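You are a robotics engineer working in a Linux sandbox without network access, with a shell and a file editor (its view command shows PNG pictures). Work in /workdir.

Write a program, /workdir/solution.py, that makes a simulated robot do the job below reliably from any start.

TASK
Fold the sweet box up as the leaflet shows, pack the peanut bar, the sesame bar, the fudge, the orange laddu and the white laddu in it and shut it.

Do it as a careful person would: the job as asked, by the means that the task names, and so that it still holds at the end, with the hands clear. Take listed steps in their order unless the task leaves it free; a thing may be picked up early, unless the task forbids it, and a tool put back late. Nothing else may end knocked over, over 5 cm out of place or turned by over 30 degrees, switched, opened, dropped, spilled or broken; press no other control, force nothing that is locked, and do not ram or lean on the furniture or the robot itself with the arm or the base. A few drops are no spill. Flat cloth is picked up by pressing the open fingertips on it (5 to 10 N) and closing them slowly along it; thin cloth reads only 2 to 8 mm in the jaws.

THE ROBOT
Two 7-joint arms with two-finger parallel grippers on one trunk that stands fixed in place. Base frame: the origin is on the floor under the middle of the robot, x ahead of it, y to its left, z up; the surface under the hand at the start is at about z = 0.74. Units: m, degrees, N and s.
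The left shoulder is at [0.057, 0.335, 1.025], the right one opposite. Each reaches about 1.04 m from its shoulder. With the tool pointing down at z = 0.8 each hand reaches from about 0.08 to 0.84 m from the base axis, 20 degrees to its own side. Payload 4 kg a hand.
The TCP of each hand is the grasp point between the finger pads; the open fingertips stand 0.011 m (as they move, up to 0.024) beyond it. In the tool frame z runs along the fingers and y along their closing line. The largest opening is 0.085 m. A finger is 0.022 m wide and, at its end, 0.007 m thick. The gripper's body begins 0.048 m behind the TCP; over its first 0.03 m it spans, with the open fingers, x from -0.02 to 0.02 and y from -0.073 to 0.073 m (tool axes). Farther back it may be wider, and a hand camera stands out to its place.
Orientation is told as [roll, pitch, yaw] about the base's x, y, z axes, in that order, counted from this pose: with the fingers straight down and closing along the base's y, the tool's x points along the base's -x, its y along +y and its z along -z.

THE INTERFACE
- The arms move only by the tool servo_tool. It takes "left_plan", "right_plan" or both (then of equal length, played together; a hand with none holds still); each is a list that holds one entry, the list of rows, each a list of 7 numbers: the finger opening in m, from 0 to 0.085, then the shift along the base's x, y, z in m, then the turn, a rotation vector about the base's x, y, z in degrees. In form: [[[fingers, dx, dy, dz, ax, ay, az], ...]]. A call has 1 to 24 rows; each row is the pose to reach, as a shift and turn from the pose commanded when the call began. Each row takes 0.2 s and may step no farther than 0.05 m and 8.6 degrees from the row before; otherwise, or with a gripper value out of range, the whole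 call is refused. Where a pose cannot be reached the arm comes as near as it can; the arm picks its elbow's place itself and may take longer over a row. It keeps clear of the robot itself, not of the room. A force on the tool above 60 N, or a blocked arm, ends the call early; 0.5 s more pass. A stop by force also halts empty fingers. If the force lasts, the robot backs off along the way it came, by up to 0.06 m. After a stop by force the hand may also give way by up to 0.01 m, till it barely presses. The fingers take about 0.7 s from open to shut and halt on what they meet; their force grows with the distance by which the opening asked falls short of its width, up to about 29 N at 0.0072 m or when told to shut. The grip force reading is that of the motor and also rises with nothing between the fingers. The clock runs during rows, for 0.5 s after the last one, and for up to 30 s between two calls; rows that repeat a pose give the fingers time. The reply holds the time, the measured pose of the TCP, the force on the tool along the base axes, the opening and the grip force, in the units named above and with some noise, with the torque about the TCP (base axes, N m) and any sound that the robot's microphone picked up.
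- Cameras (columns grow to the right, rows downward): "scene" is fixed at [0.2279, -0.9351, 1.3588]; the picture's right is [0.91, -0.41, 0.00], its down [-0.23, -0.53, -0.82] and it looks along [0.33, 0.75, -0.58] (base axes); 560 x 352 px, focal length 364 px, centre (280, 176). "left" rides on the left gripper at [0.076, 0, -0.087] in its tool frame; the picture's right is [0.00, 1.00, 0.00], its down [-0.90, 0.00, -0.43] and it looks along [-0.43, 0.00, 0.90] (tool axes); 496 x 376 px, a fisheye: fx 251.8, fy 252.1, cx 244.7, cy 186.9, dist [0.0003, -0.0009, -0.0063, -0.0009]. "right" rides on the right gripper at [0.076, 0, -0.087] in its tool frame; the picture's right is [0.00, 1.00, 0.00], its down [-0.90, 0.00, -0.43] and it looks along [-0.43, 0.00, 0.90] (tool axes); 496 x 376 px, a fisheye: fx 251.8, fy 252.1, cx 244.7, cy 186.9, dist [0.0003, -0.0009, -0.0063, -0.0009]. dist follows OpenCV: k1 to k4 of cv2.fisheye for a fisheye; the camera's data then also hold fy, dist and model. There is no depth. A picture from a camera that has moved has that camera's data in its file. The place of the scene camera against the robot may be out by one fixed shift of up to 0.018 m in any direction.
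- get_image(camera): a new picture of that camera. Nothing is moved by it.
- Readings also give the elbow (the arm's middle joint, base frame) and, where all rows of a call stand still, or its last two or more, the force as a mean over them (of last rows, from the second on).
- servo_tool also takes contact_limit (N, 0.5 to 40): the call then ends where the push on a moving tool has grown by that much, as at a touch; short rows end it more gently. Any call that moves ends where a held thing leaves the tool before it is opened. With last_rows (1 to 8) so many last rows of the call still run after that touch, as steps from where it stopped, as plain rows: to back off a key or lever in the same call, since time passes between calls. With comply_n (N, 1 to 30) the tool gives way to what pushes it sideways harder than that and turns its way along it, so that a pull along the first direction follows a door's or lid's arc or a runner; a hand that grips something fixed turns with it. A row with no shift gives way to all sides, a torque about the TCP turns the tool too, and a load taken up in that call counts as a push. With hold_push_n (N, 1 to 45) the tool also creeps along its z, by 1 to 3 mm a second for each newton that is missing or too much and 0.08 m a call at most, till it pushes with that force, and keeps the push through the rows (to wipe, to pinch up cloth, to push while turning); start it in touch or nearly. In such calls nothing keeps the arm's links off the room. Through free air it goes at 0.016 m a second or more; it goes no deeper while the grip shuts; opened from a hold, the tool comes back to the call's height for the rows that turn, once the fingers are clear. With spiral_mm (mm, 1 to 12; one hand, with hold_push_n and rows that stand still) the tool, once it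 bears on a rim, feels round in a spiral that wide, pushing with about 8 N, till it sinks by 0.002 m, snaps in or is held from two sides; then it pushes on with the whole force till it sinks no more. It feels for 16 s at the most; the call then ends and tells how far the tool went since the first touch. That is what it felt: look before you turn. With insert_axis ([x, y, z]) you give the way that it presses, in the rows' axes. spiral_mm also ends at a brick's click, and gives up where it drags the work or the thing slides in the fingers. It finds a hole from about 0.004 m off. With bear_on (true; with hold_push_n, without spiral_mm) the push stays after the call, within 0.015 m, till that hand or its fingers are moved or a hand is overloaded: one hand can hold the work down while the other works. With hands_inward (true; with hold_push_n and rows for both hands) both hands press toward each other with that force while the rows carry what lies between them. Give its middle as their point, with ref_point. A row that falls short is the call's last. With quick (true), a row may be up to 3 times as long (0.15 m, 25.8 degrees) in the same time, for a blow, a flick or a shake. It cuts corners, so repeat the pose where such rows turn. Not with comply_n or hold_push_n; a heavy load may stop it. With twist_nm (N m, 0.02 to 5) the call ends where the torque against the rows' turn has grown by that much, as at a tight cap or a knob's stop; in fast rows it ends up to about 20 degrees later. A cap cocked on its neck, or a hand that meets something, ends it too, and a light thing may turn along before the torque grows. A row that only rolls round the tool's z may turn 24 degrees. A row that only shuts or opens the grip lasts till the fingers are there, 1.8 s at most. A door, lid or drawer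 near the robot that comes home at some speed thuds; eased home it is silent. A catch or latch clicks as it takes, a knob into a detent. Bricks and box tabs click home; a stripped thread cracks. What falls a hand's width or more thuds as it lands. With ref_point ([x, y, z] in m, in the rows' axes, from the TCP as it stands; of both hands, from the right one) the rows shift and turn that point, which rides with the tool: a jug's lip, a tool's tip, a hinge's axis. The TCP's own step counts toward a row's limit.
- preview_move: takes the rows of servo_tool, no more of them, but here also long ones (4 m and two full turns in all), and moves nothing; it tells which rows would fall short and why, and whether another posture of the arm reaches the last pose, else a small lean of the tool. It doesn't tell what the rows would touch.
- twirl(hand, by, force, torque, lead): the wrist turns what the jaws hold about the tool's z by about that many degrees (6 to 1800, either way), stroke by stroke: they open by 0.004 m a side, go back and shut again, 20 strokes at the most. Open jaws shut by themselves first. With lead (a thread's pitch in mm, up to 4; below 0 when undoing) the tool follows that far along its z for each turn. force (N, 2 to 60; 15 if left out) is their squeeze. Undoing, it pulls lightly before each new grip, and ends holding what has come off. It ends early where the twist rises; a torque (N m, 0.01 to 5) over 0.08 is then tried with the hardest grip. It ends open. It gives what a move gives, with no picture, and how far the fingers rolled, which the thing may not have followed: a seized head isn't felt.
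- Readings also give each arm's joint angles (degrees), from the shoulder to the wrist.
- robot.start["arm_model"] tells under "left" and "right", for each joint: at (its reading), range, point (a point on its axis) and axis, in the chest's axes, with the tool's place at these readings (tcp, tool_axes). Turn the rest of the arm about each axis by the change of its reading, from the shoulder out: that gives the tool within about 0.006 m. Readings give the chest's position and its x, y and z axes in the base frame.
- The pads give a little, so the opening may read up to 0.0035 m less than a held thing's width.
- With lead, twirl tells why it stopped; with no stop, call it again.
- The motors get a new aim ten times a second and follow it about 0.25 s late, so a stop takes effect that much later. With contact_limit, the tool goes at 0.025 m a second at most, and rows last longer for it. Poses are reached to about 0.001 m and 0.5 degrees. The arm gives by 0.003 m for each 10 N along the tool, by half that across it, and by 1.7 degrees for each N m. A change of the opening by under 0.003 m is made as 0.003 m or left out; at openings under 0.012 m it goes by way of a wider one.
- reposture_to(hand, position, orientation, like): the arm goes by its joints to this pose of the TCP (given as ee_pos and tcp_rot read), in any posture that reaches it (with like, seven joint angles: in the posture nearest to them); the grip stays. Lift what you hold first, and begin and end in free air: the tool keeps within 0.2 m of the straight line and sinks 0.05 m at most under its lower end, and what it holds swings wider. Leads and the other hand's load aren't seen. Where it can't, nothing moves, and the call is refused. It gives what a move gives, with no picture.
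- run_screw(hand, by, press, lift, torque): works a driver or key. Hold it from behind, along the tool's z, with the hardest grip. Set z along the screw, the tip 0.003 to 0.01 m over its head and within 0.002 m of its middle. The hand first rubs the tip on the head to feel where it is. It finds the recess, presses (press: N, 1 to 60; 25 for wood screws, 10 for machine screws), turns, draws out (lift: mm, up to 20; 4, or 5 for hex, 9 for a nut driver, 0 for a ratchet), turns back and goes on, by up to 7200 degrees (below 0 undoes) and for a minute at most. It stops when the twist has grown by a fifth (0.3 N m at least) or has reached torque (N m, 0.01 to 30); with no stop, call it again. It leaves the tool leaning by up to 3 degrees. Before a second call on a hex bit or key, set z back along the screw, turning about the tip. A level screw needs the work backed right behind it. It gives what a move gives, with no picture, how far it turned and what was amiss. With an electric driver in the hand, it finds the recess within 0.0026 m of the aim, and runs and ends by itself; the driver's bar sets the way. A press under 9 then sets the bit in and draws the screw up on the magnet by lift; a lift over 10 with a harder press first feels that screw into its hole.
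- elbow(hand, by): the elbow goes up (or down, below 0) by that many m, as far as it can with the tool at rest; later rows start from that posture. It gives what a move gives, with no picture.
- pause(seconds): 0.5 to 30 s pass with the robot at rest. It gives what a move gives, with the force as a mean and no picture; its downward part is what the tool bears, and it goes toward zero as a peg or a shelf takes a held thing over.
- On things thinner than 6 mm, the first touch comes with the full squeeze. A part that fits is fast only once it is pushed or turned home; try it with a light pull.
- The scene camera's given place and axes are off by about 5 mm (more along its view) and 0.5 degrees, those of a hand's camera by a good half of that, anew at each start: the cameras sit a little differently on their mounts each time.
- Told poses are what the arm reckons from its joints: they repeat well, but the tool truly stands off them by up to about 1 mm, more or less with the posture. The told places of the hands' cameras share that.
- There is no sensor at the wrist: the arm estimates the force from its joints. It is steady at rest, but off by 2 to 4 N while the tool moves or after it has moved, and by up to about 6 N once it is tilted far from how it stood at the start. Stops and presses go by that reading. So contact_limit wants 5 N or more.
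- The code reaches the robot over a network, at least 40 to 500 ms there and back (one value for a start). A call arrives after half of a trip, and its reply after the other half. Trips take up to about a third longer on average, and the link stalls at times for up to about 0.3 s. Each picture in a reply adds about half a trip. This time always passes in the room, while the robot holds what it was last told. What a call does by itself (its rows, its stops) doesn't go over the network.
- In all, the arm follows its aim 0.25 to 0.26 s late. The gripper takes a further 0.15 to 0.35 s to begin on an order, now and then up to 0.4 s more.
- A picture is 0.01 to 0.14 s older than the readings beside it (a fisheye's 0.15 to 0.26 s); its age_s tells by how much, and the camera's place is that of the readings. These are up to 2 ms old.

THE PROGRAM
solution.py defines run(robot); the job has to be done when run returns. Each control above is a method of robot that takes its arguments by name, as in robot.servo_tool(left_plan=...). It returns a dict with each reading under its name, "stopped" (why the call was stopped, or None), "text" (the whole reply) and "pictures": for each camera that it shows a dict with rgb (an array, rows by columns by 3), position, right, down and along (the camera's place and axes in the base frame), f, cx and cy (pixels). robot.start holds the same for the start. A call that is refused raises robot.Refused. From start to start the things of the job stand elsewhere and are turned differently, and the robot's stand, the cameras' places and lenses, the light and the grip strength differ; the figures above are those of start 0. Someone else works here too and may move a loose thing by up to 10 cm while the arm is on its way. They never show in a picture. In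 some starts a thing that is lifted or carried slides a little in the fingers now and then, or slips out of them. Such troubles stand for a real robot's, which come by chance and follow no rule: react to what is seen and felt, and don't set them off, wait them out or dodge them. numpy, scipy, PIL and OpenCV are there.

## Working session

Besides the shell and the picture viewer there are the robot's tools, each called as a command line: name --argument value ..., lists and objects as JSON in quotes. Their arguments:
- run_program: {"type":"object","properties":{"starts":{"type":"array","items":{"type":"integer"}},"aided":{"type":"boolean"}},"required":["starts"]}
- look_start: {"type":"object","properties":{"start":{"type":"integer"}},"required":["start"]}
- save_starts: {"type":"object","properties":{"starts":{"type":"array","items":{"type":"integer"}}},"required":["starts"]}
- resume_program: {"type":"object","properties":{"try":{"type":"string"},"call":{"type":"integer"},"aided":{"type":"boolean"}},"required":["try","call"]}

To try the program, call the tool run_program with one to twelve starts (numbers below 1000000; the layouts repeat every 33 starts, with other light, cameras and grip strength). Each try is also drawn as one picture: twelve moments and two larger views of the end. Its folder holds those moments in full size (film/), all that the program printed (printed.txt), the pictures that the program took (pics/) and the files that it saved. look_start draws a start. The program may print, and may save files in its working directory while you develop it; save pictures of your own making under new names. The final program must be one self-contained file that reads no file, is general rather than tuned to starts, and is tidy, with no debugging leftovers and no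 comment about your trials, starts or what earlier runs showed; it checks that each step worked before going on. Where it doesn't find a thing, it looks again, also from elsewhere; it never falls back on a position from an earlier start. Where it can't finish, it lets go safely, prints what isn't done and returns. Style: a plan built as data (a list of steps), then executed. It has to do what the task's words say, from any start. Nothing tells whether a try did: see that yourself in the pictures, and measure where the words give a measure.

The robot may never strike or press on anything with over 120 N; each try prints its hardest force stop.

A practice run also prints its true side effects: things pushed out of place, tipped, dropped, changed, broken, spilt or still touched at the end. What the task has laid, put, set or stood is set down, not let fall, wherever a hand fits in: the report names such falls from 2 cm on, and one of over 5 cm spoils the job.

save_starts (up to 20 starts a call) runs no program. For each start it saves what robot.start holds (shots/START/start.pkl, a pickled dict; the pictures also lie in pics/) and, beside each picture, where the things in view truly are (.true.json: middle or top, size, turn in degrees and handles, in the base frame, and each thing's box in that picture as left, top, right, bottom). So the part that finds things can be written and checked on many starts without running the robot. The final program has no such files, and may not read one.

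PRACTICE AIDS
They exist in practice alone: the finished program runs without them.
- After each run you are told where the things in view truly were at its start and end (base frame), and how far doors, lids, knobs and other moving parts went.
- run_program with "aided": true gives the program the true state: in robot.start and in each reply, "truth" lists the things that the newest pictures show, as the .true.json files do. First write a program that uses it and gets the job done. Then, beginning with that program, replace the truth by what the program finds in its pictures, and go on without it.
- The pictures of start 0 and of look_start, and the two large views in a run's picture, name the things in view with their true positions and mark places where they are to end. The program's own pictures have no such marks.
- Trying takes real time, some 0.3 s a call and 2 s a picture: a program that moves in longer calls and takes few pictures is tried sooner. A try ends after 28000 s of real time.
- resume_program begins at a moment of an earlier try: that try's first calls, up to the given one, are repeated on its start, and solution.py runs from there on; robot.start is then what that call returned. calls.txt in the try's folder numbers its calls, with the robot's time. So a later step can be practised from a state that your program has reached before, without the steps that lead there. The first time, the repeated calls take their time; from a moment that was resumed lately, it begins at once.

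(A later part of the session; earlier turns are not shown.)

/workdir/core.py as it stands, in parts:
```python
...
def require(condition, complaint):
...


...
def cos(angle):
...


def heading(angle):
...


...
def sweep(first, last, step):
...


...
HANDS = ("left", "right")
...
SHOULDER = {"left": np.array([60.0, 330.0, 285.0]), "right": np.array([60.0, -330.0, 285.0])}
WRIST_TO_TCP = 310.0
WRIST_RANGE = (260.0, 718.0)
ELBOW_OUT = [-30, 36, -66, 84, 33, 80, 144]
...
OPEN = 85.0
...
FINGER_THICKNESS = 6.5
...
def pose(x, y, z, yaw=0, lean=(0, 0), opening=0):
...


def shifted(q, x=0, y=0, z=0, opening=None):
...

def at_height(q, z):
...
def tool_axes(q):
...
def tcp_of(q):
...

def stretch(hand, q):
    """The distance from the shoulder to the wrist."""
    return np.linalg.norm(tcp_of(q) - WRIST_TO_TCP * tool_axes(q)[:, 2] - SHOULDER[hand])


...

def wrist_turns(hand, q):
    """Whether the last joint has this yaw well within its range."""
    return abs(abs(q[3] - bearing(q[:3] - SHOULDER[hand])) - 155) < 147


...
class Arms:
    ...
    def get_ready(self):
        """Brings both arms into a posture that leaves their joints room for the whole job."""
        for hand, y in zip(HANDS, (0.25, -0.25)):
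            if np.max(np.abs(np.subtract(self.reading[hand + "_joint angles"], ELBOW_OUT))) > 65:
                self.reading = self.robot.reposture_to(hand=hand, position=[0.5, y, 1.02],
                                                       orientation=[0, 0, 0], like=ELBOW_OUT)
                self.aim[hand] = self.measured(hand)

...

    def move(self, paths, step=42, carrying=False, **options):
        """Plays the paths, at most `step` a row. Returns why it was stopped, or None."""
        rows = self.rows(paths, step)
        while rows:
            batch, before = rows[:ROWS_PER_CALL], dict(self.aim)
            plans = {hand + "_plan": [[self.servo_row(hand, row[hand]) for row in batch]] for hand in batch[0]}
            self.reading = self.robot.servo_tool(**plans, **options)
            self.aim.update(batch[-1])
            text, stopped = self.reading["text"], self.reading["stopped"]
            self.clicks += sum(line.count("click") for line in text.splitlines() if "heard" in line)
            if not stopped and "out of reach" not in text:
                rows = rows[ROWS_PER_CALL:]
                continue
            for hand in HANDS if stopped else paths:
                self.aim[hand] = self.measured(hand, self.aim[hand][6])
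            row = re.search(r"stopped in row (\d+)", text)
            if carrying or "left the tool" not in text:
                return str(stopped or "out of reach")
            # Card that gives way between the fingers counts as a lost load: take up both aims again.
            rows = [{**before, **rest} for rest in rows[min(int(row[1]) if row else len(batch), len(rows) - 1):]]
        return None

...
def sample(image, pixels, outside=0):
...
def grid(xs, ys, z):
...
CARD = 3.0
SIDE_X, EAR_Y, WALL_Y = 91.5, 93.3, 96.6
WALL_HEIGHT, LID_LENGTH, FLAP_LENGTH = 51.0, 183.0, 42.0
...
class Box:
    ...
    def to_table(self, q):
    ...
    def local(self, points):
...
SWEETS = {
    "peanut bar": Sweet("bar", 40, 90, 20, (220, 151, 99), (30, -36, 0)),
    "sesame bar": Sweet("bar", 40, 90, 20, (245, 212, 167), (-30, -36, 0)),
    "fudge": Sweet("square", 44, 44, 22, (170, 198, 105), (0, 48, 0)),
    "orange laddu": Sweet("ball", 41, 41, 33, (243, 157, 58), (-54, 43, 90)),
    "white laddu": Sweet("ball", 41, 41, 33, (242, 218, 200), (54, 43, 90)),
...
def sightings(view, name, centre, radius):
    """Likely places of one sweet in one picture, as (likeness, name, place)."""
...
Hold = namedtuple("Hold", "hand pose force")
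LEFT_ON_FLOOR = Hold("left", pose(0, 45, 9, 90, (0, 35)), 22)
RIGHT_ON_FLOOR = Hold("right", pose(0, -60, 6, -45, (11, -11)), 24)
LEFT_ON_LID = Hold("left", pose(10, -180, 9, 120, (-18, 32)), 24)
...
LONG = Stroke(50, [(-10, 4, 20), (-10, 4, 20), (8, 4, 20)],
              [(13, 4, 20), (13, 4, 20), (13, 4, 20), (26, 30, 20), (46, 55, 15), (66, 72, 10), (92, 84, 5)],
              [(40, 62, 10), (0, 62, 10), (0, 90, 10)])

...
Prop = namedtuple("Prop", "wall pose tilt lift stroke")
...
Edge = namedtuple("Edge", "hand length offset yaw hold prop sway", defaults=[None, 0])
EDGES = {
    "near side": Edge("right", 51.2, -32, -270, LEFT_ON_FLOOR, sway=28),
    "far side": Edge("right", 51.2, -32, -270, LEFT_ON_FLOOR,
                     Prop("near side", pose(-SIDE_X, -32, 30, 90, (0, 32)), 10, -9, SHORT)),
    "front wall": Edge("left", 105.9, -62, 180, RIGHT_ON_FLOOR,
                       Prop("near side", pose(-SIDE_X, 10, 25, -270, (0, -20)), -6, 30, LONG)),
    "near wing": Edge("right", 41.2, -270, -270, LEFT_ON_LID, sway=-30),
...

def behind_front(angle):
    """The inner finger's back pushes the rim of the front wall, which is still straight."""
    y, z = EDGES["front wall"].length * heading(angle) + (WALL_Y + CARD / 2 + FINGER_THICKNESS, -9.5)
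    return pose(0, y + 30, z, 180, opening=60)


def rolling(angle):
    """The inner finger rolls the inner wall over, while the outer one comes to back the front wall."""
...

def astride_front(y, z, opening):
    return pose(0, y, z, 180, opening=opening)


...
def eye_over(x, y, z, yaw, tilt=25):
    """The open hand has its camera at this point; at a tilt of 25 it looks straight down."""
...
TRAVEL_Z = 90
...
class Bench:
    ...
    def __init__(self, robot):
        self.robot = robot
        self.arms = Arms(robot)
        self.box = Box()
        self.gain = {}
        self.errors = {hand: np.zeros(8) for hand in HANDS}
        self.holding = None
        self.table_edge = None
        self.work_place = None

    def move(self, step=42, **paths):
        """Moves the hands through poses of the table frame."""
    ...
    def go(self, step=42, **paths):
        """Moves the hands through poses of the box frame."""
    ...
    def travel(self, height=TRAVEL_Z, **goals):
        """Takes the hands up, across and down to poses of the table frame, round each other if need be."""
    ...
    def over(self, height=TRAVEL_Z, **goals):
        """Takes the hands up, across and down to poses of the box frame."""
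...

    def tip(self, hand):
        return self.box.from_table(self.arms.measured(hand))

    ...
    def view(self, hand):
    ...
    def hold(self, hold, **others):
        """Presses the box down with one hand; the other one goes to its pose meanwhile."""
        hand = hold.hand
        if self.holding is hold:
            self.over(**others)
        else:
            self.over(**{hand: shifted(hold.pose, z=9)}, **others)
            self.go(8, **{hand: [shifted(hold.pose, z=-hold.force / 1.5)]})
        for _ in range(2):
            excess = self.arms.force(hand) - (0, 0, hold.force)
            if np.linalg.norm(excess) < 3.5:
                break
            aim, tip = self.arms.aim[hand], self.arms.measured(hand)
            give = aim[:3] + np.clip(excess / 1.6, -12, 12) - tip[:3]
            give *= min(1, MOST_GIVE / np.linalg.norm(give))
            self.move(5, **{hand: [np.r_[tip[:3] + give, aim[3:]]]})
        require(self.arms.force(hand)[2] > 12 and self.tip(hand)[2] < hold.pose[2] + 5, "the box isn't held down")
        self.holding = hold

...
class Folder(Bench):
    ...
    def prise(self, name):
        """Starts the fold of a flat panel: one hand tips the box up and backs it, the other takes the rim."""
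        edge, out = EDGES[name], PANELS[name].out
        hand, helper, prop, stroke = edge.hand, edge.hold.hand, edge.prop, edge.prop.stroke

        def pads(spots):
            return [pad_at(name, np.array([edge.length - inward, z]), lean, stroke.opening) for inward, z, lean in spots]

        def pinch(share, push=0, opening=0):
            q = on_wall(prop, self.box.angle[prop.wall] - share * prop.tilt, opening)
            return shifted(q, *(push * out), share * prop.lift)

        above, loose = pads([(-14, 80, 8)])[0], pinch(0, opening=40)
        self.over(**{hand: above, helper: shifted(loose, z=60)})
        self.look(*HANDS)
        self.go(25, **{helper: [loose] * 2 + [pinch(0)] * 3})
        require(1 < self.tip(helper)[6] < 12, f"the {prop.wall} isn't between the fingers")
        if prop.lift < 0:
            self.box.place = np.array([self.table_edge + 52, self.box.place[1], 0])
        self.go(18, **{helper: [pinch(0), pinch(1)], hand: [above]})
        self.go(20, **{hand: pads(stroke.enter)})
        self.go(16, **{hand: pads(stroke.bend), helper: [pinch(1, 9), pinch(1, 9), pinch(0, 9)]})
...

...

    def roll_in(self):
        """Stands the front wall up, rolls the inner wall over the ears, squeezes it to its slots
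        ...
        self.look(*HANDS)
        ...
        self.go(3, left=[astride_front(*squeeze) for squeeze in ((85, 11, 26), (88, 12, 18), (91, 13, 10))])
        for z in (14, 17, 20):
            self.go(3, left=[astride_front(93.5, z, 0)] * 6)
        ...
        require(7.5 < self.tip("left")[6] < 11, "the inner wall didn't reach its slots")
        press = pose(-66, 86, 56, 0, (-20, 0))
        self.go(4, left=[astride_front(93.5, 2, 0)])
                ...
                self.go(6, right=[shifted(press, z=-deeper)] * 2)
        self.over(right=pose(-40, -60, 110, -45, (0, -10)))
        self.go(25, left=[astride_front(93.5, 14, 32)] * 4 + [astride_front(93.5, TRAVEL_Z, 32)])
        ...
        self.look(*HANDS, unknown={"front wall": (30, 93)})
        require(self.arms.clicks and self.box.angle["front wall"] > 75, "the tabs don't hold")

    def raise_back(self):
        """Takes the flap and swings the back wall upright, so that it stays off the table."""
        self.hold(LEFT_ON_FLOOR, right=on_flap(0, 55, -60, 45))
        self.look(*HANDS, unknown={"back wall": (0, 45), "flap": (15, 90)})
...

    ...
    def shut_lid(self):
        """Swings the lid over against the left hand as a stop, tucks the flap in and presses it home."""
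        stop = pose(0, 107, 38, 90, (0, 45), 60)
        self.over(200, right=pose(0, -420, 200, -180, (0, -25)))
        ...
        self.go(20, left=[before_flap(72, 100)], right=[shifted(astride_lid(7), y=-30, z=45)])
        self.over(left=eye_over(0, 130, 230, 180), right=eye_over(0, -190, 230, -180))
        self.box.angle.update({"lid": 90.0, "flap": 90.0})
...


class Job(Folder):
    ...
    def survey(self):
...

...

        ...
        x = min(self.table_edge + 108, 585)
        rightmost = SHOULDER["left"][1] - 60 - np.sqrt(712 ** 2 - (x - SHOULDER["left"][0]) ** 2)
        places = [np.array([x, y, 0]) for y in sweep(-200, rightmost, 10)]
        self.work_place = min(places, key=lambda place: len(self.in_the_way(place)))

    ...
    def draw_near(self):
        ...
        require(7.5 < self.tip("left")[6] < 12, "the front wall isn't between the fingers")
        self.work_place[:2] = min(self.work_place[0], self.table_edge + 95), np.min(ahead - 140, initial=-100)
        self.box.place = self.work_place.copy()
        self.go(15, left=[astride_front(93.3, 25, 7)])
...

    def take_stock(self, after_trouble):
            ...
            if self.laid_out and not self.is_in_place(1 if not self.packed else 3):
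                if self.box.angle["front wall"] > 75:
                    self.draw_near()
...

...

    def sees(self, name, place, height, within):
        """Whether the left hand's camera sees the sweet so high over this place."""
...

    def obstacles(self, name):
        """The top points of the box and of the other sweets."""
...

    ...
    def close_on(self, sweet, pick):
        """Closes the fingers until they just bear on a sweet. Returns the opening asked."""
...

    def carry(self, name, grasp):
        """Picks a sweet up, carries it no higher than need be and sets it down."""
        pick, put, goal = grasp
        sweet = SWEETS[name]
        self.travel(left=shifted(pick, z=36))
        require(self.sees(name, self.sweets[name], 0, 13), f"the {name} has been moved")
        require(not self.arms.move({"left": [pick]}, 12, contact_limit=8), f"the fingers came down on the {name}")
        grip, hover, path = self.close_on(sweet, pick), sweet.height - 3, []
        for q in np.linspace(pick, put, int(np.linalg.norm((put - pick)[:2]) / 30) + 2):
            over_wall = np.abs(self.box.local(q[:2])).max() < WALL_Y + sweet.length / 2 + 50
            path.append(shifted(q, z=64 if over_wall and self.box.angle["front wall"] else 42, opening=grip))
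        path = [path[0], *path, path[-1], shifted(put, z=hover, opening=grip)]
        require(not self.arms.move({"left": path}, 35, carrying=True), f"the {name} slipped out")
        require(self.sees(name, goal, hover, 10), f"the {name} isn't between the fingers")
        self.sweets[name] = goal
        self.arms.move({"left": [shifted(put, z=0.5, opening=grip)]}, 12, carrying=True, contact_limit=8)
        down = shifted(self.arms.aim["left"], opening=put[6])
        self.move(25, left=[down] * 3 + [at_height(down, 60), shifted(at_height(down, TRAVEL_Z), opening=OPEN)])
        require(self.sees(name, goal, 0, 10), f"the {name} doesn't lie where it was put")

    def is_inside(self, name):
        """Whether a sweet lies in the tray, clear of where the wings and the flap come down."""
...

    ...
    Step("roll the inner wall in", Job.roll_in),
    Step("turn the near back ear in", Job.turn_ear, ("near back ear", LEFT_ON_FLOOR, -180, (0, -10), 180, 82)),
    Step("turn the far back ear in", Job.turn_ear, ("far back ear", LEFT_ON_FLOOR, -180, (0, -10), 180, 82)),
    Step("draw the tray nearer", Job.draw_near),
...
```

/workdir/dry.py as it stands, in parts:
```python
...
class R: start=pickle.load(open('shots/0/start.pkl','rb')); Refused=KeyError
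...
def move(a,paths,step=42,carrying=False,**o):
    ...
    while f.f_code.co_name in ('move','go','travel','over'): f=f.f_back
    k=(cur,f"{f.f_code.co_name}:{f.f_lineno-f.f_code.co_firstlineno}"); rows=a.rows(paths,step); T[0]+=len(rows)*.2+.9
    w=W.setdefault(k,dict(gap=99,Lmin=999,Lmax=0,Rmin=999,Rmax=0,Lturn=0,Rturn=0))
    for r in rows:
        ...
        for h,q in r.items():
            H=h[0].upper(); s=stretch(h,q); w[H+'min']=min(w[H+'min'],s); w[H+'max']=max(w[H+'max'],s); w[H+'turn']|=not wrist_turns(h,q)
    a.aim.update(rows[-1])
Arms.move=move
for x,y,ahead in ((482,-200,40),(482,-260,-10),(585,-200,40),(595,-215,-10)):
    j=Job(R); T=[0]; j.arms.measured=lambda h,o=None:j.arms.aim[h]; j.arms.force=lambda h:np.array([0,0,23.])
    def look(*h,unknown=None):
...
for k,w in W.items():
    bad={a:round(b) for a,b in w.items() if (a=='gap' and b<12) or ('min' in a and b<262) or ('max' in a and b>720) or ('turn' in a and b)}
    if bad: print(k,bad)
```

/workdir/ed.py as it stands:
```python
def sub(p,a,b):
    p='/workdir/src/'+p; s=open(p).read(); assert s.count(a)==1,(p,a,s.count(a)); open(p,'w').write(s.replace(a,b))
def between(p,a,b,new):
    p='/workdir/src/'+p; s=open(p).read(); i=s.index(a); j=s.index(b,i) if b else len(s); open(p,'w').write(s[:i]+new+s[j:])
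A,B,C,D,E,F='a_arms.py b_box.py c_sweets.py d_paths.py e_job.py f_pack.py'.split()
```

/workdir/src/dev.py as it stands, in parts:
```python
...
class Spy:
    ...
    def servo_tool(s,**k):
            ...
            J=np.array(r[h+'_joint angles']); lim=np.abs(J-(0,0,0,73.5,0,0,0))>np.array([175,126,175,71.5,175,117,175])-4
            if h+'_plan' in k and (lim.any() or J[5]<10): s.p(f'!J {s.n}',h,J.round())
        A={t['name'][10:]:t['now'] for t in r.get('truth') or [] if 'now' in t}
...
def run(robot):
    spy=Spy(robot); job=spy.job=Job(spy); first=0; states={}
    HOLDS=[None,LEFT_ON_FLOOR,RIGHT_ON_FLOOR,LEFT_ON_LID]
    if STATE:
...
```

View /workdir/tmp/m.png

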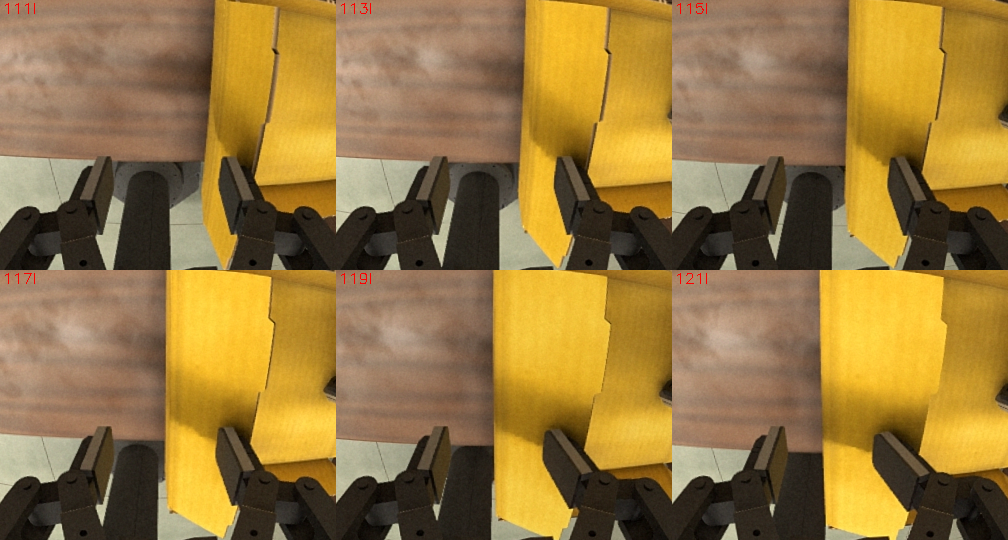

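```bash
cd /workdir
python3 - <<'E'
s=open('dry.py').read()
s=s.replace("W={}\n","""W={}
def cone(h,q):
    z=tool_axes(q)[:,2]; w=tcp_of(q)-310*z-SHOULDER[h]; d=np.linalg.norm(w)
    return np.degrees(np.arccos(z@w/d)-np.arccos(min(1,(314**2+d*d-421**2)/(628*d))))
""").replace("Lturn=0,","Lcone=99,Rcone=99,Lturn=0,").replace("w[H+'turn']|=","w[H+'cone']=min(w[H+'cone'],cone(h,q)); w[H+'turn']|=").replace("or ('turn' in a and b)","or ('turn' in a and b) or ('cone' in a and b<12)").replace("k=(cur,f","k=(cur,(x,y) if len(sys.argv)>1 else '',f").replace("if bad: print(k,bad)","if bad: print(*k,*[f'{a}={b}' for a,b in bad.items()])").replace("((482,-200,40),(482,-260,-10),(585,-200,40),(595,-215,-10))","((478,-200,40),(482,-280,-10),(585,-200,40),(595,-215,-10))")
open('dry.py','w').write(s)
E
python3 dry.py; python3 - <<'E'
import pickle,json,glob
print(open('lay.py').read()[:600])
E
```

```text
time [320.1000000000001]
4  hold:6 Lcone=11
4  fold_up:12 Rmin=248 Rcone=-11
4  fold_up:13 gap=10 Rmin=260 Rcone=-10
4  fold_up:18 gap=8
4  fold_up:27 gap=8 Rcone=8
5  prise:13 Lcone=6
5  prise:15 Lcone=2
5  prise:19 Lcone=-14
5  prise:21 Lcone=-14
5  prise:22 Lcone=-3
5  prise:24 Lcone=-2
5  hold:6 Lcone=10
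5  fold_up:18 gap=8
5  fold_up:27 gap=8
8  prise:15 Rcone=-1
8  prise:19 Rcone=0
8  prise:21 Rcone=-1
8  prise:22 Rcone=-1
8  prise:24 Rcone=-1
9  roll_in:8 gap=7
9  roll_in:9 gap=3
9  roll_in:10 gap=5
9  roll_in:18 Rcone=5
9  roll_in:21 Rcone=-4
9  roll_in:22 Rcone=3
13  hold:6 Lcone=2
13  hold:7 Lcone=0
13  fold_up:12 Rcone=-1
13  fold_up:13 Rcone=-1
13  fold_up:27 Rcone=12
14  prise:13 Lcone=3
14  prise:19 Lcone=2
14  prise:21 Lcone=2
14  prise:22 Lcone=12
14  hold:6 Lcone=2
14  hold:7 Lcone=0
15  prise:13 Lcone=3
15  prise:15 Lcone=2
15  prise:19 Lcone=2
15  prise:21 Lcone=3
15  prise:22 Lcone=2
15  prise:24 Lcone=2
15  hold:6 Lcone=2
15  hold:7 Lcone=0
16  hold:6 Lcone=3
16  hold:7 Lcone=10
22  shut_lid:8 Lcone=9
22  shut_lid:28 gap=-4
22  shut_lid:30 gap=2
22  shut_lid:31 Rcone=-2
import json,glob,numpy as np,cv2,pickle
exec(open('base.py').read()); exec(open('box.py').read())
def things(s):
    T={}
    for f in glob.glob(f'shots/{s}/pics/*.true.json'):
        for t in json.load(open(f))['things']: T[t['name']]=t
    return T
SW=['peanut bar','sesame bar','fudge','orange laddu','white laddu']
if __name__=='__main__':
    M=np.full((6*200,6*290,3),255,np.uint8)
    for s in range(33):
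        T=things(s); im=M[s//6*200:s//6*200+200,s%6*290:s%6*290+290]
        px=lambda P:np.int32([[(0.55-p[1])*220,(1.1-p[0])*220] for p in P])
        b=T['sweet box']; R=rz(b['yaw']-18
```

```bash
cd /workdir && python3 - <<'E'
from ed import *
sub(A,'''def stretch(hand, q):
    """The distance from the shoulder to the wrist."""
    return np.linalg.norm(tcp_of(q) - WRIST_TO_TCP * tool_axes(q)[:, 2] - SHOULDER[hand])
''','''def wrist_of(hand, q):
    """The way from the shoulder to the wrist."""
    return tcp_of(q) - WRIST_TO_TCP * tool_axes(q)[:, 2] - SHOULDER[hand]


def stretch(hand, q):
    return np.linalg.norm(wrist_of(hand, q))


def wrist_bend(hand, q):
    """The least angle between forearm and tool, wherever the elbow is. A straight wrist may spin round."""
    span = stretch(hand, q)
    forearm = np.arccos(np.clip((FOREARM ** 2 + span ** 2 - UPPER_ARM ** 2) / (2 * FOREARM * span), -1, 1))
    return np.degrees(np.arccos(tool_axes(q)[:, 2] @ wrist_of(hand, q) / span) - forearm)
''')
sub(A,"WRIST_TO_TCP = 310.0\n","UPPER_ARM, FOREARM, WRIST_TO_TCP = 421.0, 314.0, 310.0\n")
sub(E,'''    def tip(self, hand):''','''    def eased(self, hand, q, bend):
        """A pose of the box frame, with only so much of its lean as leaves the wrist bent so far."""
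        poses = [pose(*q[:4], q[4:6] * share, q[6]) for share in sweep(1, 0, 0.04)]
        return next((q for q in poses if wrist_bend(hand, self.box.to_table(q)) > bend), poses[-1])

    def tip(self, hand):''')
sub(E,'''            self.over(**{hand: shifted(hold.pose, z=9)}, **others)
            self.go(8, **{hand: [shifted(hold.pose, z=-hold.force / 1.5)]})''','''            touch = self.eased(hand, hold.pose, 16)
            self.over(**{hand: shifted(touch, z=9)}, **others)
            self.go(8, **{hand: [shifted(touch, z=-hold.force / 1.5)]})''')
sub(E,'''        hand, helper, prop, stroke = edge.hand, edge.hold.hand, edge.prop, edge.prop.stroke
''','''        hand, helper, stroke = edge.hand, edge.hold.hand, edge.prop.stroke
        prop = edge.prop._replace(pose=self.eased(helper, edge.prop.pose, 22 + edge.prop.tilt))
''')
sub(D,'''Edge("left", 105.9, -62, 180, RIGHT_ON_FLOOR,
                       Prop("near side", pose(-SIDE_X, 10, 25, -270, (0, -20)), -6, 30, LONG))''','''Edge("left", 105.9, 62, 180, RIGHT_ON_FLOOR,
                       Prop("far side", pose(SIDE_X, 10, 25, -270, (0, -20)), -6, 30, LONG))''')
sub(F,'''        self.work_place[:2] = min(self.work_place[0], self.table_edge + 95), np.min(ahead - 140, initial=-100)
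''','''        x = min(self.work_place[0], self.table_edge + 95)
        self.work_place[:2] = x, np.min(ahead - 140, initial=at_arms_length(x, 675))
''')
sub(F,'''        rightmost = SHOULDER["left"][1] - 60 - np.sqrt(712 ** 2 - (x - SHOULDER["left"][0]) ** 2)
        places = [np.array([x, y, 0]) for y in sweep(-200, rightmost, 10)]''','''        places = [np.array([x, y, 0]) for y in sweep(-200, at_arms_length(x, 712) - 60, 10)]''')
sub(A,'''def wrist_turns(''','''def at_arms_length(x, distance):
    """The y at which a point at this x lies so far to the right of the left shoulder."""
    return SHOULDER["left"][1] - np.sqrt(distance ** 2 - (x - SHOULDER["left"][0]) ** 2)


def wrist_turns(''')
E
./mk.py; sed -i 's/((478,-200,40),(482,-280,-10),(585,-200,40),(595,-215,-10))/eval(sys.argv[1]) if len(sys.argv)>1 else ((478,-200,40),(482,-240,-10),(530,-260,-10),(585,-200,40),(595,-215,-10))/' dry.py; python3 dry.py '((478,-200,40),(530,-260,0),(590,-205,40))'; cat > /tmp/t.py <<'E'
import sys,pickle,json; sys.path.insert(0,'/workdir')
from core import *
I=[]
for s in range(33):
    p=pickle.load(open(f'/workdir/shots/{s}/start.pkl','rb'))['pictures']['scene']
    P=grid(np.arange(1100,200,-10.),np.arange(700,-1000,-10.),740)/1000-p['position']
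    d=np.maximum(P@p['along'],.01); px=np.stack([P@p['right']/d*p['f']+p['cx'],P@p['down']/d*p['f']+p['cy']],-1)
    im=sample(p['rgb'],px); im[:,140]=(255,0,0); im[70,::3]=(0,255,255); cv2.putText(im,str(s),(2,12),0,.4,(255,255,0),1); I.append(im)
I+=[I[0]*0]*3; cv2.imwrite('/workdir/tmp/m.png',np.vstack([np.hstack(I[i:i+6]) for i in range(0,36,6)])[...,::-1])
E
python3 /tmp/t.py
```

```text
time [320.1000000000001]
4 (478, -200) hold:7 Lcone=11
4 (478, -200) fold_up:12 Rcone=8
4 (478, -200) fold_up:13 gap=7 Rcone=8
4 (478, -200) fold_up:18 gap=5
4 (478, -200) fold_up:27 gap=5
5 (478, -200) prise:20 Lcone=10
5 (478, -200) prise:22 Lcone=10
5 (478, -200) fold_up:18 gap=5
5 (478, -200) fold_up:27 gap=5
9 (478, -200) roll_in:8 gap=7
9 (478, -200) roll_in:9 gap=3
9 (478, -200) roll_in:10 gap=5
9 (478, -200) roll_in:18 Rcone=11
9 (478, -200) roll_in:21 Rcone=4
9 (478, -200) roll_in:22 Rcone=10
15 (478, -200) prise:22 gap=10
22 (478, -200) shut_lid:4 Lcone=11
22 (478, -200) shut_lid:8 Lcone=7
22 (478, -200) shut_lid:17 Lcone=10
22 (478, -200) shut_lid:28 gap=-4
22 (478, -200) shut_lid:30 gap=2
22 (478, -200) shut_lid:31 Rcone=0
4 (530, -260) fold_up:12 Rcone=-2
4 (530, -260) fold_up:13 gap=10 Rcone=-1
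4 (530, -260) fold_up:18 gap=8
4 (530, -260) fold_up:27 gap=8
5 (530, -260) prise:20 Lcone=6
5 (530, -260) prise:22 Lcone=6
5 (530, -260) fold_up:18 gap=8
5 (530, -260) fold_up:27 gap=8
8 (530, -260) prise:22 Lmax=725
9 (530, -260) roll_in:8 gap=7
9 (530, -260) roll_in:9 gap=3
9 (530, -260) roll_in:10 gap=5
9 (530, -260) roll_in:18 Rcone=10
9 (530, -260) roll_in:21 Rcone=2
9 (530, -260) roll_in:22 Rcone=8
13 (530, -260) fold_up:18 gap=11
13 (530, -260) fold_up:27 gap=11
14 (530, -260) fold_up:18 gap=11
14 (530, -260) fold_up:27 gap=11
15 (530, -260) prise:22 gap=10
22 (530, -260) shut_lid:28 gap=-4
22 (530, -260) shut_lid:30 gap=2
22 (530, -260) shut_lid:31 Rcone=3
4 (590, -205) fold_up:12 Rcone=12
4 (590, -205) fold_up:13 gap=10
4 (590, -205) fold_up:18 gap=8
4 (590, -205) fold_up:27 gap=8
5 (590, -205) prise:20 Lcone=1
5 (590, -205) prise:22 Lcone=1
5 (590, -205) fold_up:18 gap=8
5 (590, -205) fold_up:27 gap=8
8 (590, -205) prise:22 Lmax=738
8 (590, -205) prise:23 Lmax=726
9 (590, -205) roll_in:8 gap=7
9 (590, -205) roll_in:9 gap=3
9 (590, -205) roll_in:10 gap=5
13 (590, -205) fold_up:12 Rcone=6
13 (590, -205) fold_up:13 Rcone=7
13 (590, -205) fold_up:18 gap=11
13 (590, -205) fold_up:27 gap=11
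14 (590, -205) prise:20 Lcone=12
14 (590, -205) fold_up:18 gap=11
14 (590, -205) fold_up:27 gap=11
22 (590, -205) shut_lid:28 gap=-4
22 (590, -205) shut_lid:30 gap=2
22 (590, -205) shut_lid:31 Rcone=8
```

View /workdir/tmp/m.png

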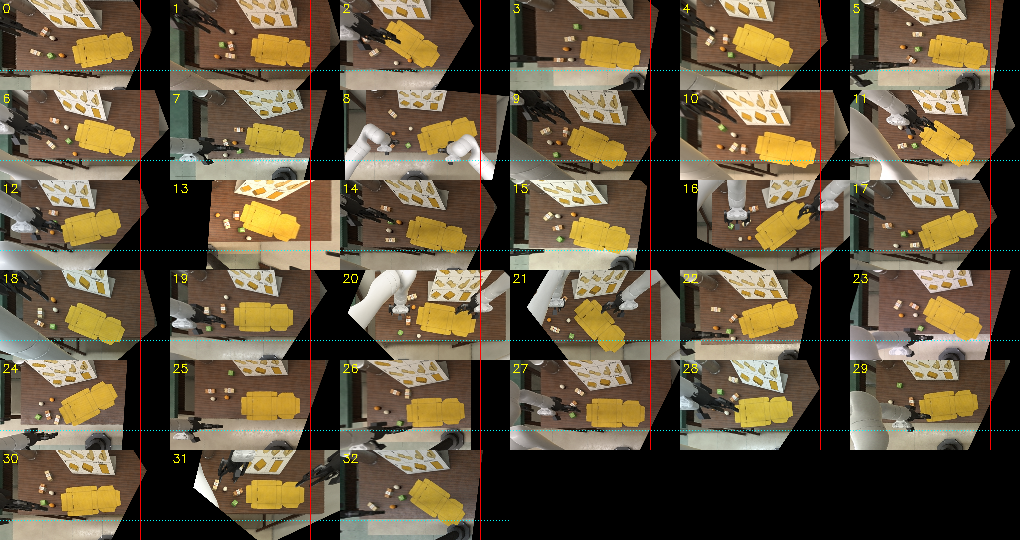

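```bash
cd /workdir && python3 - <<'E'
from ed import *
between(D,"def behind_front(angle):","def astride_front(",'''def rolling(front, roll):
    """The inner fingertip pushes the inner wall over, while the outer finger comes to back the front wall.

    The hand leans along the push, because a fingertip that is pushed from behind curls in.
    """
    slope = front + roll
    crease = (WALL_Y, CARD / 2) + WALL_HEIGHT * heading(front) + 6.7 * heading(front + roll / 2)
    touch = crease + np.interp(roll, (60, 90), (38, 32.5)) * heading(slope) + CARD / 2 * heading(slope - 90)
    lean, opening = np.interp(slope, (160, 230), (35, 0)), np.interp(slope, (50, 80), (0, 62))
    if roll >= 90:
        opening = (WALL_Y + CARD / 2 + np.interp(roll, (90, 120, 150), (18, 4, 0)) - touch[0]) / cos(lean)
    finger = opening / 2 + (FINGER_THICKNESS if slope + lean < 180 else 0)
    return pose(0, *(touch + finger * heading(-lean)), 180, (0, lean), opening)


''')
sub(D,'''LEFT_ON_FLOOR = Hold("left", pose(0, 45, 9, 90, (0, 35)), 22)
''','''LEFT_ON_FLOOR = Hold("left", pose(0, 72, 9, 80, (6, 34)), 22)
LEFT_IN_TRAY = Hold("left", pose(0, 45, 9, 90, (0, 35)), 22)
''')
sub(D,'"near side": Edge("right", 51.2, -32,','"near side": Edge("right", 51.2, -14,')
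sub(D,'"far side": Edge("right", 51.2, -32,','"far side": Edge("right", 51.2, -16,')
sub(D,'105.9, 62, 180','105.9, 50, 180')
sub(D,'(46, 55, 15), (66, 72, 10), (92, 84, 5)],\n              [(40, 62, 10)','(46, 55, 15), (66, 72, 12), (92, 84, 10)],\n              [(40, 62, 10)')
sub(E,"22 + edge.prop.tilt","22 + 2 * edge.prop.tilt")
sub(F,'("near back ear", LEFT_ON_FLOOR','("near back ear", LEFT_IN_TRAY')
sub(F,'("far back ear", LEFT_ON_FLOOR','("far back ear", LEFT_IN_TRAY')
sub(E,"self.hold(LEFT_ON_FLOOR, right=on_flap","self.hold(LEFT_IN_TRAY, right=on_flap")
sub(F,"sweep(-200, at_arms_length(x, 712) - 60, 10)","(-185, -200, -215)")
between(E,"    def roll_in(self):","        for z in (14, 17, 20):",'''    def roll_over(self):
        """Stands the front wall up and rolls the inner wall over the ears, which get time to slip out of its way."""
        angle = self.box.angle
        front, roll = max(angle["front wall"] - 14, 18), np.clip(angle["wall top"] + angle["inner wall"] - 5, 0, 85)
        self.hold(RIGHT_ON_FLOOR, left=shifted(rolling(front, roll), y=25, z=50))
        self.look(*HANDS)
        self.go(20, left=[shifted(rolling(front, roll), y=12)] + [rolling(a, roll) for a in sweep(front, 90, 10)])
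        angle.update({"front wall": 48.0, "wall top": 30.0, "inner wall": 40.0})
        self.go(7, left=[rolling(90, a) for a in sweep(roll, 90, 15)] + [rolling(90, 90)] * 3)
        self.go(4, left=[rolling(90, a) for a in sweep(105, 165, 15)])

    def roll_in(self):
        """Rolls the inner wall over, squeezes it to its slots and presses it down until both tabs have clicked."""
        if self.box.angle["front wall"] < 75:
            self.arms.clicks = 0
            self.roll_over()
        else:
            self.hold(RIGHT_ON_FLOOR, left=astride_front(88, 60, 44))
            self.go(12, left=[astride_front(88, 12, 44)])
        self.go(3, left=[astride_front(*squeeze) for squeeze in ((85, 11, 26), (88, 12, 18), (91, 13, 10))])
''')
sub(E,"press = pose(-66, 86, 56, 0, (-20, 0))","press = pose(-69, 86, 55, 0, (-13, 0))")
sub(E,'''"the tabs don't hold")
''','''"the tabs don't hold")
        self.locked = True
''')
sub(E,"        self.work_place = None\n","        self.work_place = None\n        self.locked = False\n")
sub(F,'''                if self.box.angle["front wall"] > 75:''','''                if self.locked:''')
sub(F,'''over_wall and self.box.angle["front wall"] else''','''over_wall and self.locked else''')
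sub(E,"stop = pose(0, 107, 38, 90, (0, 45), 60)",'stop = self.eased("left", pose(0, 107, 38, 90, (0, 45), 60), 13)')
sub(E,"right=eye_over(0, -190, 230, -180))","right=eye_over(30, -190, 230, -180, 12))")
sub(E,'''        self.over(right=pose(-40, -60, 110, -45, (0, -10)))''','''        self.over(right=pose(-30, -60, 110, -45, (7, -10)))''')
sub('dev.py',"HOLDS=[None,LEFT_ON_FLOOR,RIGHT_ON_FLOOR,LEFT_ON_LID]","HOLDS=[None,LEFT_ON_FLOOR,RIGHT_ON_FLOOR,LEFT_ON_LID,LEFT_IN_TRAY]")
sub('dev.py',"(lim.any() or J[5]<10): s.p(f'!J {s.n}',h,J.round())","(lim.any() or J[5]<8): s.p(f'!J {s.n}',h,*J.round().astype(int))")
sub('dev.py',"if g<8:","if g<0:")
E
./mk.py; sed -i "s/a=='gap' and b<12/a=='gap' and b<9/" dry.py; python3 dry.py '((478,-185,40),(475,-220,-20),(530,-200,0),(595,-220,40))'; ./lg 060_start7 21 21 | grep -v '^!' | head -24 | cut -c1-130
```

```text
time [321.1000000000001]
4 (478, -185) hold:7 Lcone=10
9 (478, -185) roll_over:9 gap=4
9 (478, -185) roll_in:8 gap=5
9 (478, -185) roll_in:16 gap=7
9 (478, -185) roll_in:19 gap=9
9 (478, -185) roll_in:20 gap=7
22 (478, -185) shut_lid:28 gap=-4
22 (478, -185) shut_lid:30 gap=2
4 (475, -220) hold:7 Lcone=12
4 (475, -220) fold_up:12 Rcone=8
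4 (475, -220) fold_up:13 Rcone=8
9 (475, -220) roll_over:9 gap=4
9 (475, -220) roll_in:8 gap=5
9 (475, -220) roll_in:16 gap=7
9 (475, -220) roll_in:19 gap=9
9 (475, -220) roll_in:20 gap=7
22 (475, -220) shut_lid:28 gap=-4
22 (475, -220) shut_lid:30 gap=2
9 (530, -200) roll_over:9 gap=4
9 (530, -200) roll_in:8 gap=5
9 (530, -200) roll_in:16 gap=7
9 (530, -200) roll_in:19 gap=9
9 (530, -200) roll_in:20 gap=7
22 (530, -200) shut_lid:28 gap=-4
22 (530, -200) shut_lid:30 gap=2
5 (595, -220) prise:20 Lcone=11
5 (595, -220) prise:22 Lcone=12
8 (595, -220) prise:22 Lmax=724
9 (595, -220) roll_over:9 gap=4
9 (595, -220) roll_in:8 gap=5
9 (595, -220) roll_in:16 gap=7
9 (595, -220) roll_in:19 gap=9
9 (595, -220) roll_in:20 gap=7
13 (595, -220) fold_up:12 Rcone=6
13 (595, -220) fold_up:13 Rcone=7
22 (595, -220) shut_lid:28 gap=-4
22 (595, -220) shut_lid:30 gap=2
03/10:33
## 060_start7
== 21 pack the white laddu (call 302, t 558)
V305 243 0.81 at [ 519.1 -100.7 -0.4] err [ 0.9 0.7 -0.2]
S307 white 0.98 e[-1, 0]
A309 0.82 [-1  1]
311 close_on:3 L-60,241,10 w40.7 g1
A313 0.45 [10. -1.]
XX 313 pack the white laddu: the white laddu isn't between the fingers
V318 338 0.94 at [ 518. -101.1 -0. ] err [ 0. 0.2 -0. ] f=41/45
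V321 267 0.84 at [ 518.4 -100.4 -0.1] err [0.2 1. 0.1] ffe=84/90
S323
S325 white 0.95 e[-2, -3]
S327 white 0.95 e[-2, -3]
S329 white 0.95 e[-3, 2]
```

```bash
cd /workdir && python3 pv.py 060_start7 309,313,323 0.7 3; ./lg 060_start7 17 21 | grep -v '^!' | grep 'A\|close\|==' | cut -c1-90 | tr '\n' ';'
```

```text
== 17 pack the peanut bar (call 244, t 440);A251 0.93 [-1.  0.];253 close_on:3 L190,116,9 w38.4 g5 fr(-3 0 0);A255 0.65 [-2.  0.];A258 0.92 [0. 0.];== 18 pack the sesame bar (call 258, t 470);A265 0.92 [0. 0.];267 close_on:3 L53,240,6 w39.6 g2;A270 0.74 [-2.  3.];A273 0.91 [0. 1.];== 19 pack the fudge (call 273, t 502);A280 0.77 [-3.  0.];282 close_on:3 L-20,315,6 w43.5 g0 fl(3 -1 1);283 close_on:3 L-20,315,6 w43.3 g1 fl(3 2 -1);A285 0.64 [1. 5.];A288 0.86 [-1.  1.];== 20 pack the orange laddu (call 288, t 530);A295 0.79 [0 1];297 close_on:3 L60,150,10 w40.5 g1;A299 0.64 [0. 0.];A302 0.86 [-2.  0.];== 21 pack the white laddu (call 302, t 558);A309 0.82 [-1  1];311 close_on:3 L-60,241,10 w40.7 g1;A313 0.45 [10. -1.];
```

View /workdir/tmp/m.png

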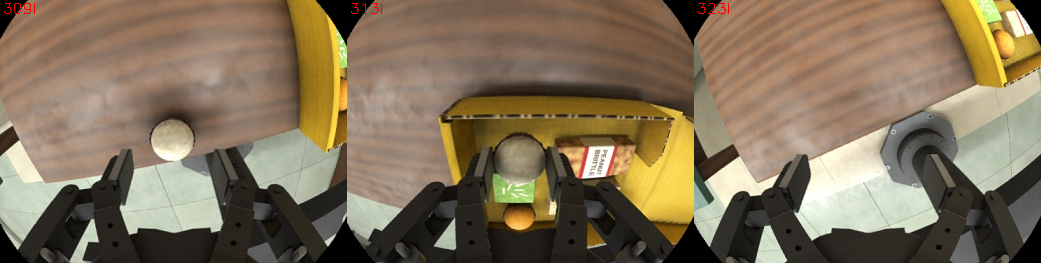

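```bash
cd /workdir && python3 - <<'E'
from ed import *
between(F,"    def sees(self","    def obstacles(",'''    def sees(self, name):
        """Whether the left hand's camera sees the sweet where it should be."""
        place = self.sweets[name]
        return any(score > 0.42 and np.linalg.norm((seen - place)[:2]) < 13
                   for score, _, seen in sightings(self.view("left"), name, place, 12))

''')
between(F,"    def carry(self","    def is_inside(",'''    def carry(self, name, grasp):
        """Picks a sweet up, carries it no higher than need be and sets it down; if the way is barred, puts it back."""
        pick, put, goal = grasp
        sweet = SWEETS[name]
        self.travel(left=shifted(pick, z=36))
        require(self.sees(name), f"the {name} has been moved")
        require(not self.arms.move({"left": [pick]}, 12, contact_limit=8), f"the fingers came down on the {name}")
        grip, path = self.close_on(sweet, pick), []
        for q in np.linspace(pick, put, int(np.linalg.norm((put - pick)[:2]) / 30) + 2):
            over_wall = np.abs(self.box.local(q[:2])).max() < WALL_Y + sweet.length / 2 + 50
            path.append(shifted(q, z=64 if over_wall and self.locked else 42, opening=grip))
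        if self.arms.move({"left": [path[0], *path, path[-1], shifted(put, z=30, opening=grip)]}, 35):
            put, goal = pick, self.sweets[name]
            self.travel(left=shifted(pick, z=30, opening=grip))
        self.arms.move({"left": [shifted(put, z=0.5, opening=grip)]}, 12, contact_limit=8)
        self.sweets[name] = goal
        down = shifted(self.arms.aim["left"], opening=put[6])
        self.move(25, left=[down] * 3 + [at_height(down, 60), shifted(at_height(down, TRAVEL_Z), opening=OPEN)])
        require(goal is grasp.goal and self.sees(name), f"the {name} hasn't arrived")

''')
sub(A,"step=42, carrying=False, **options","step=42, **options")
sub(A,'if carrying or "left the tool" not in text:','if "left the tool" not in text:')
sub(A,"# Card that gives way between the fingers counts as a lost load: take up both aims again.","# Card that gives way between the fingers counts as a lost load too: go on, and let the cameras tell.")
E
./mk.py att=2
```

```text
(no output)
```

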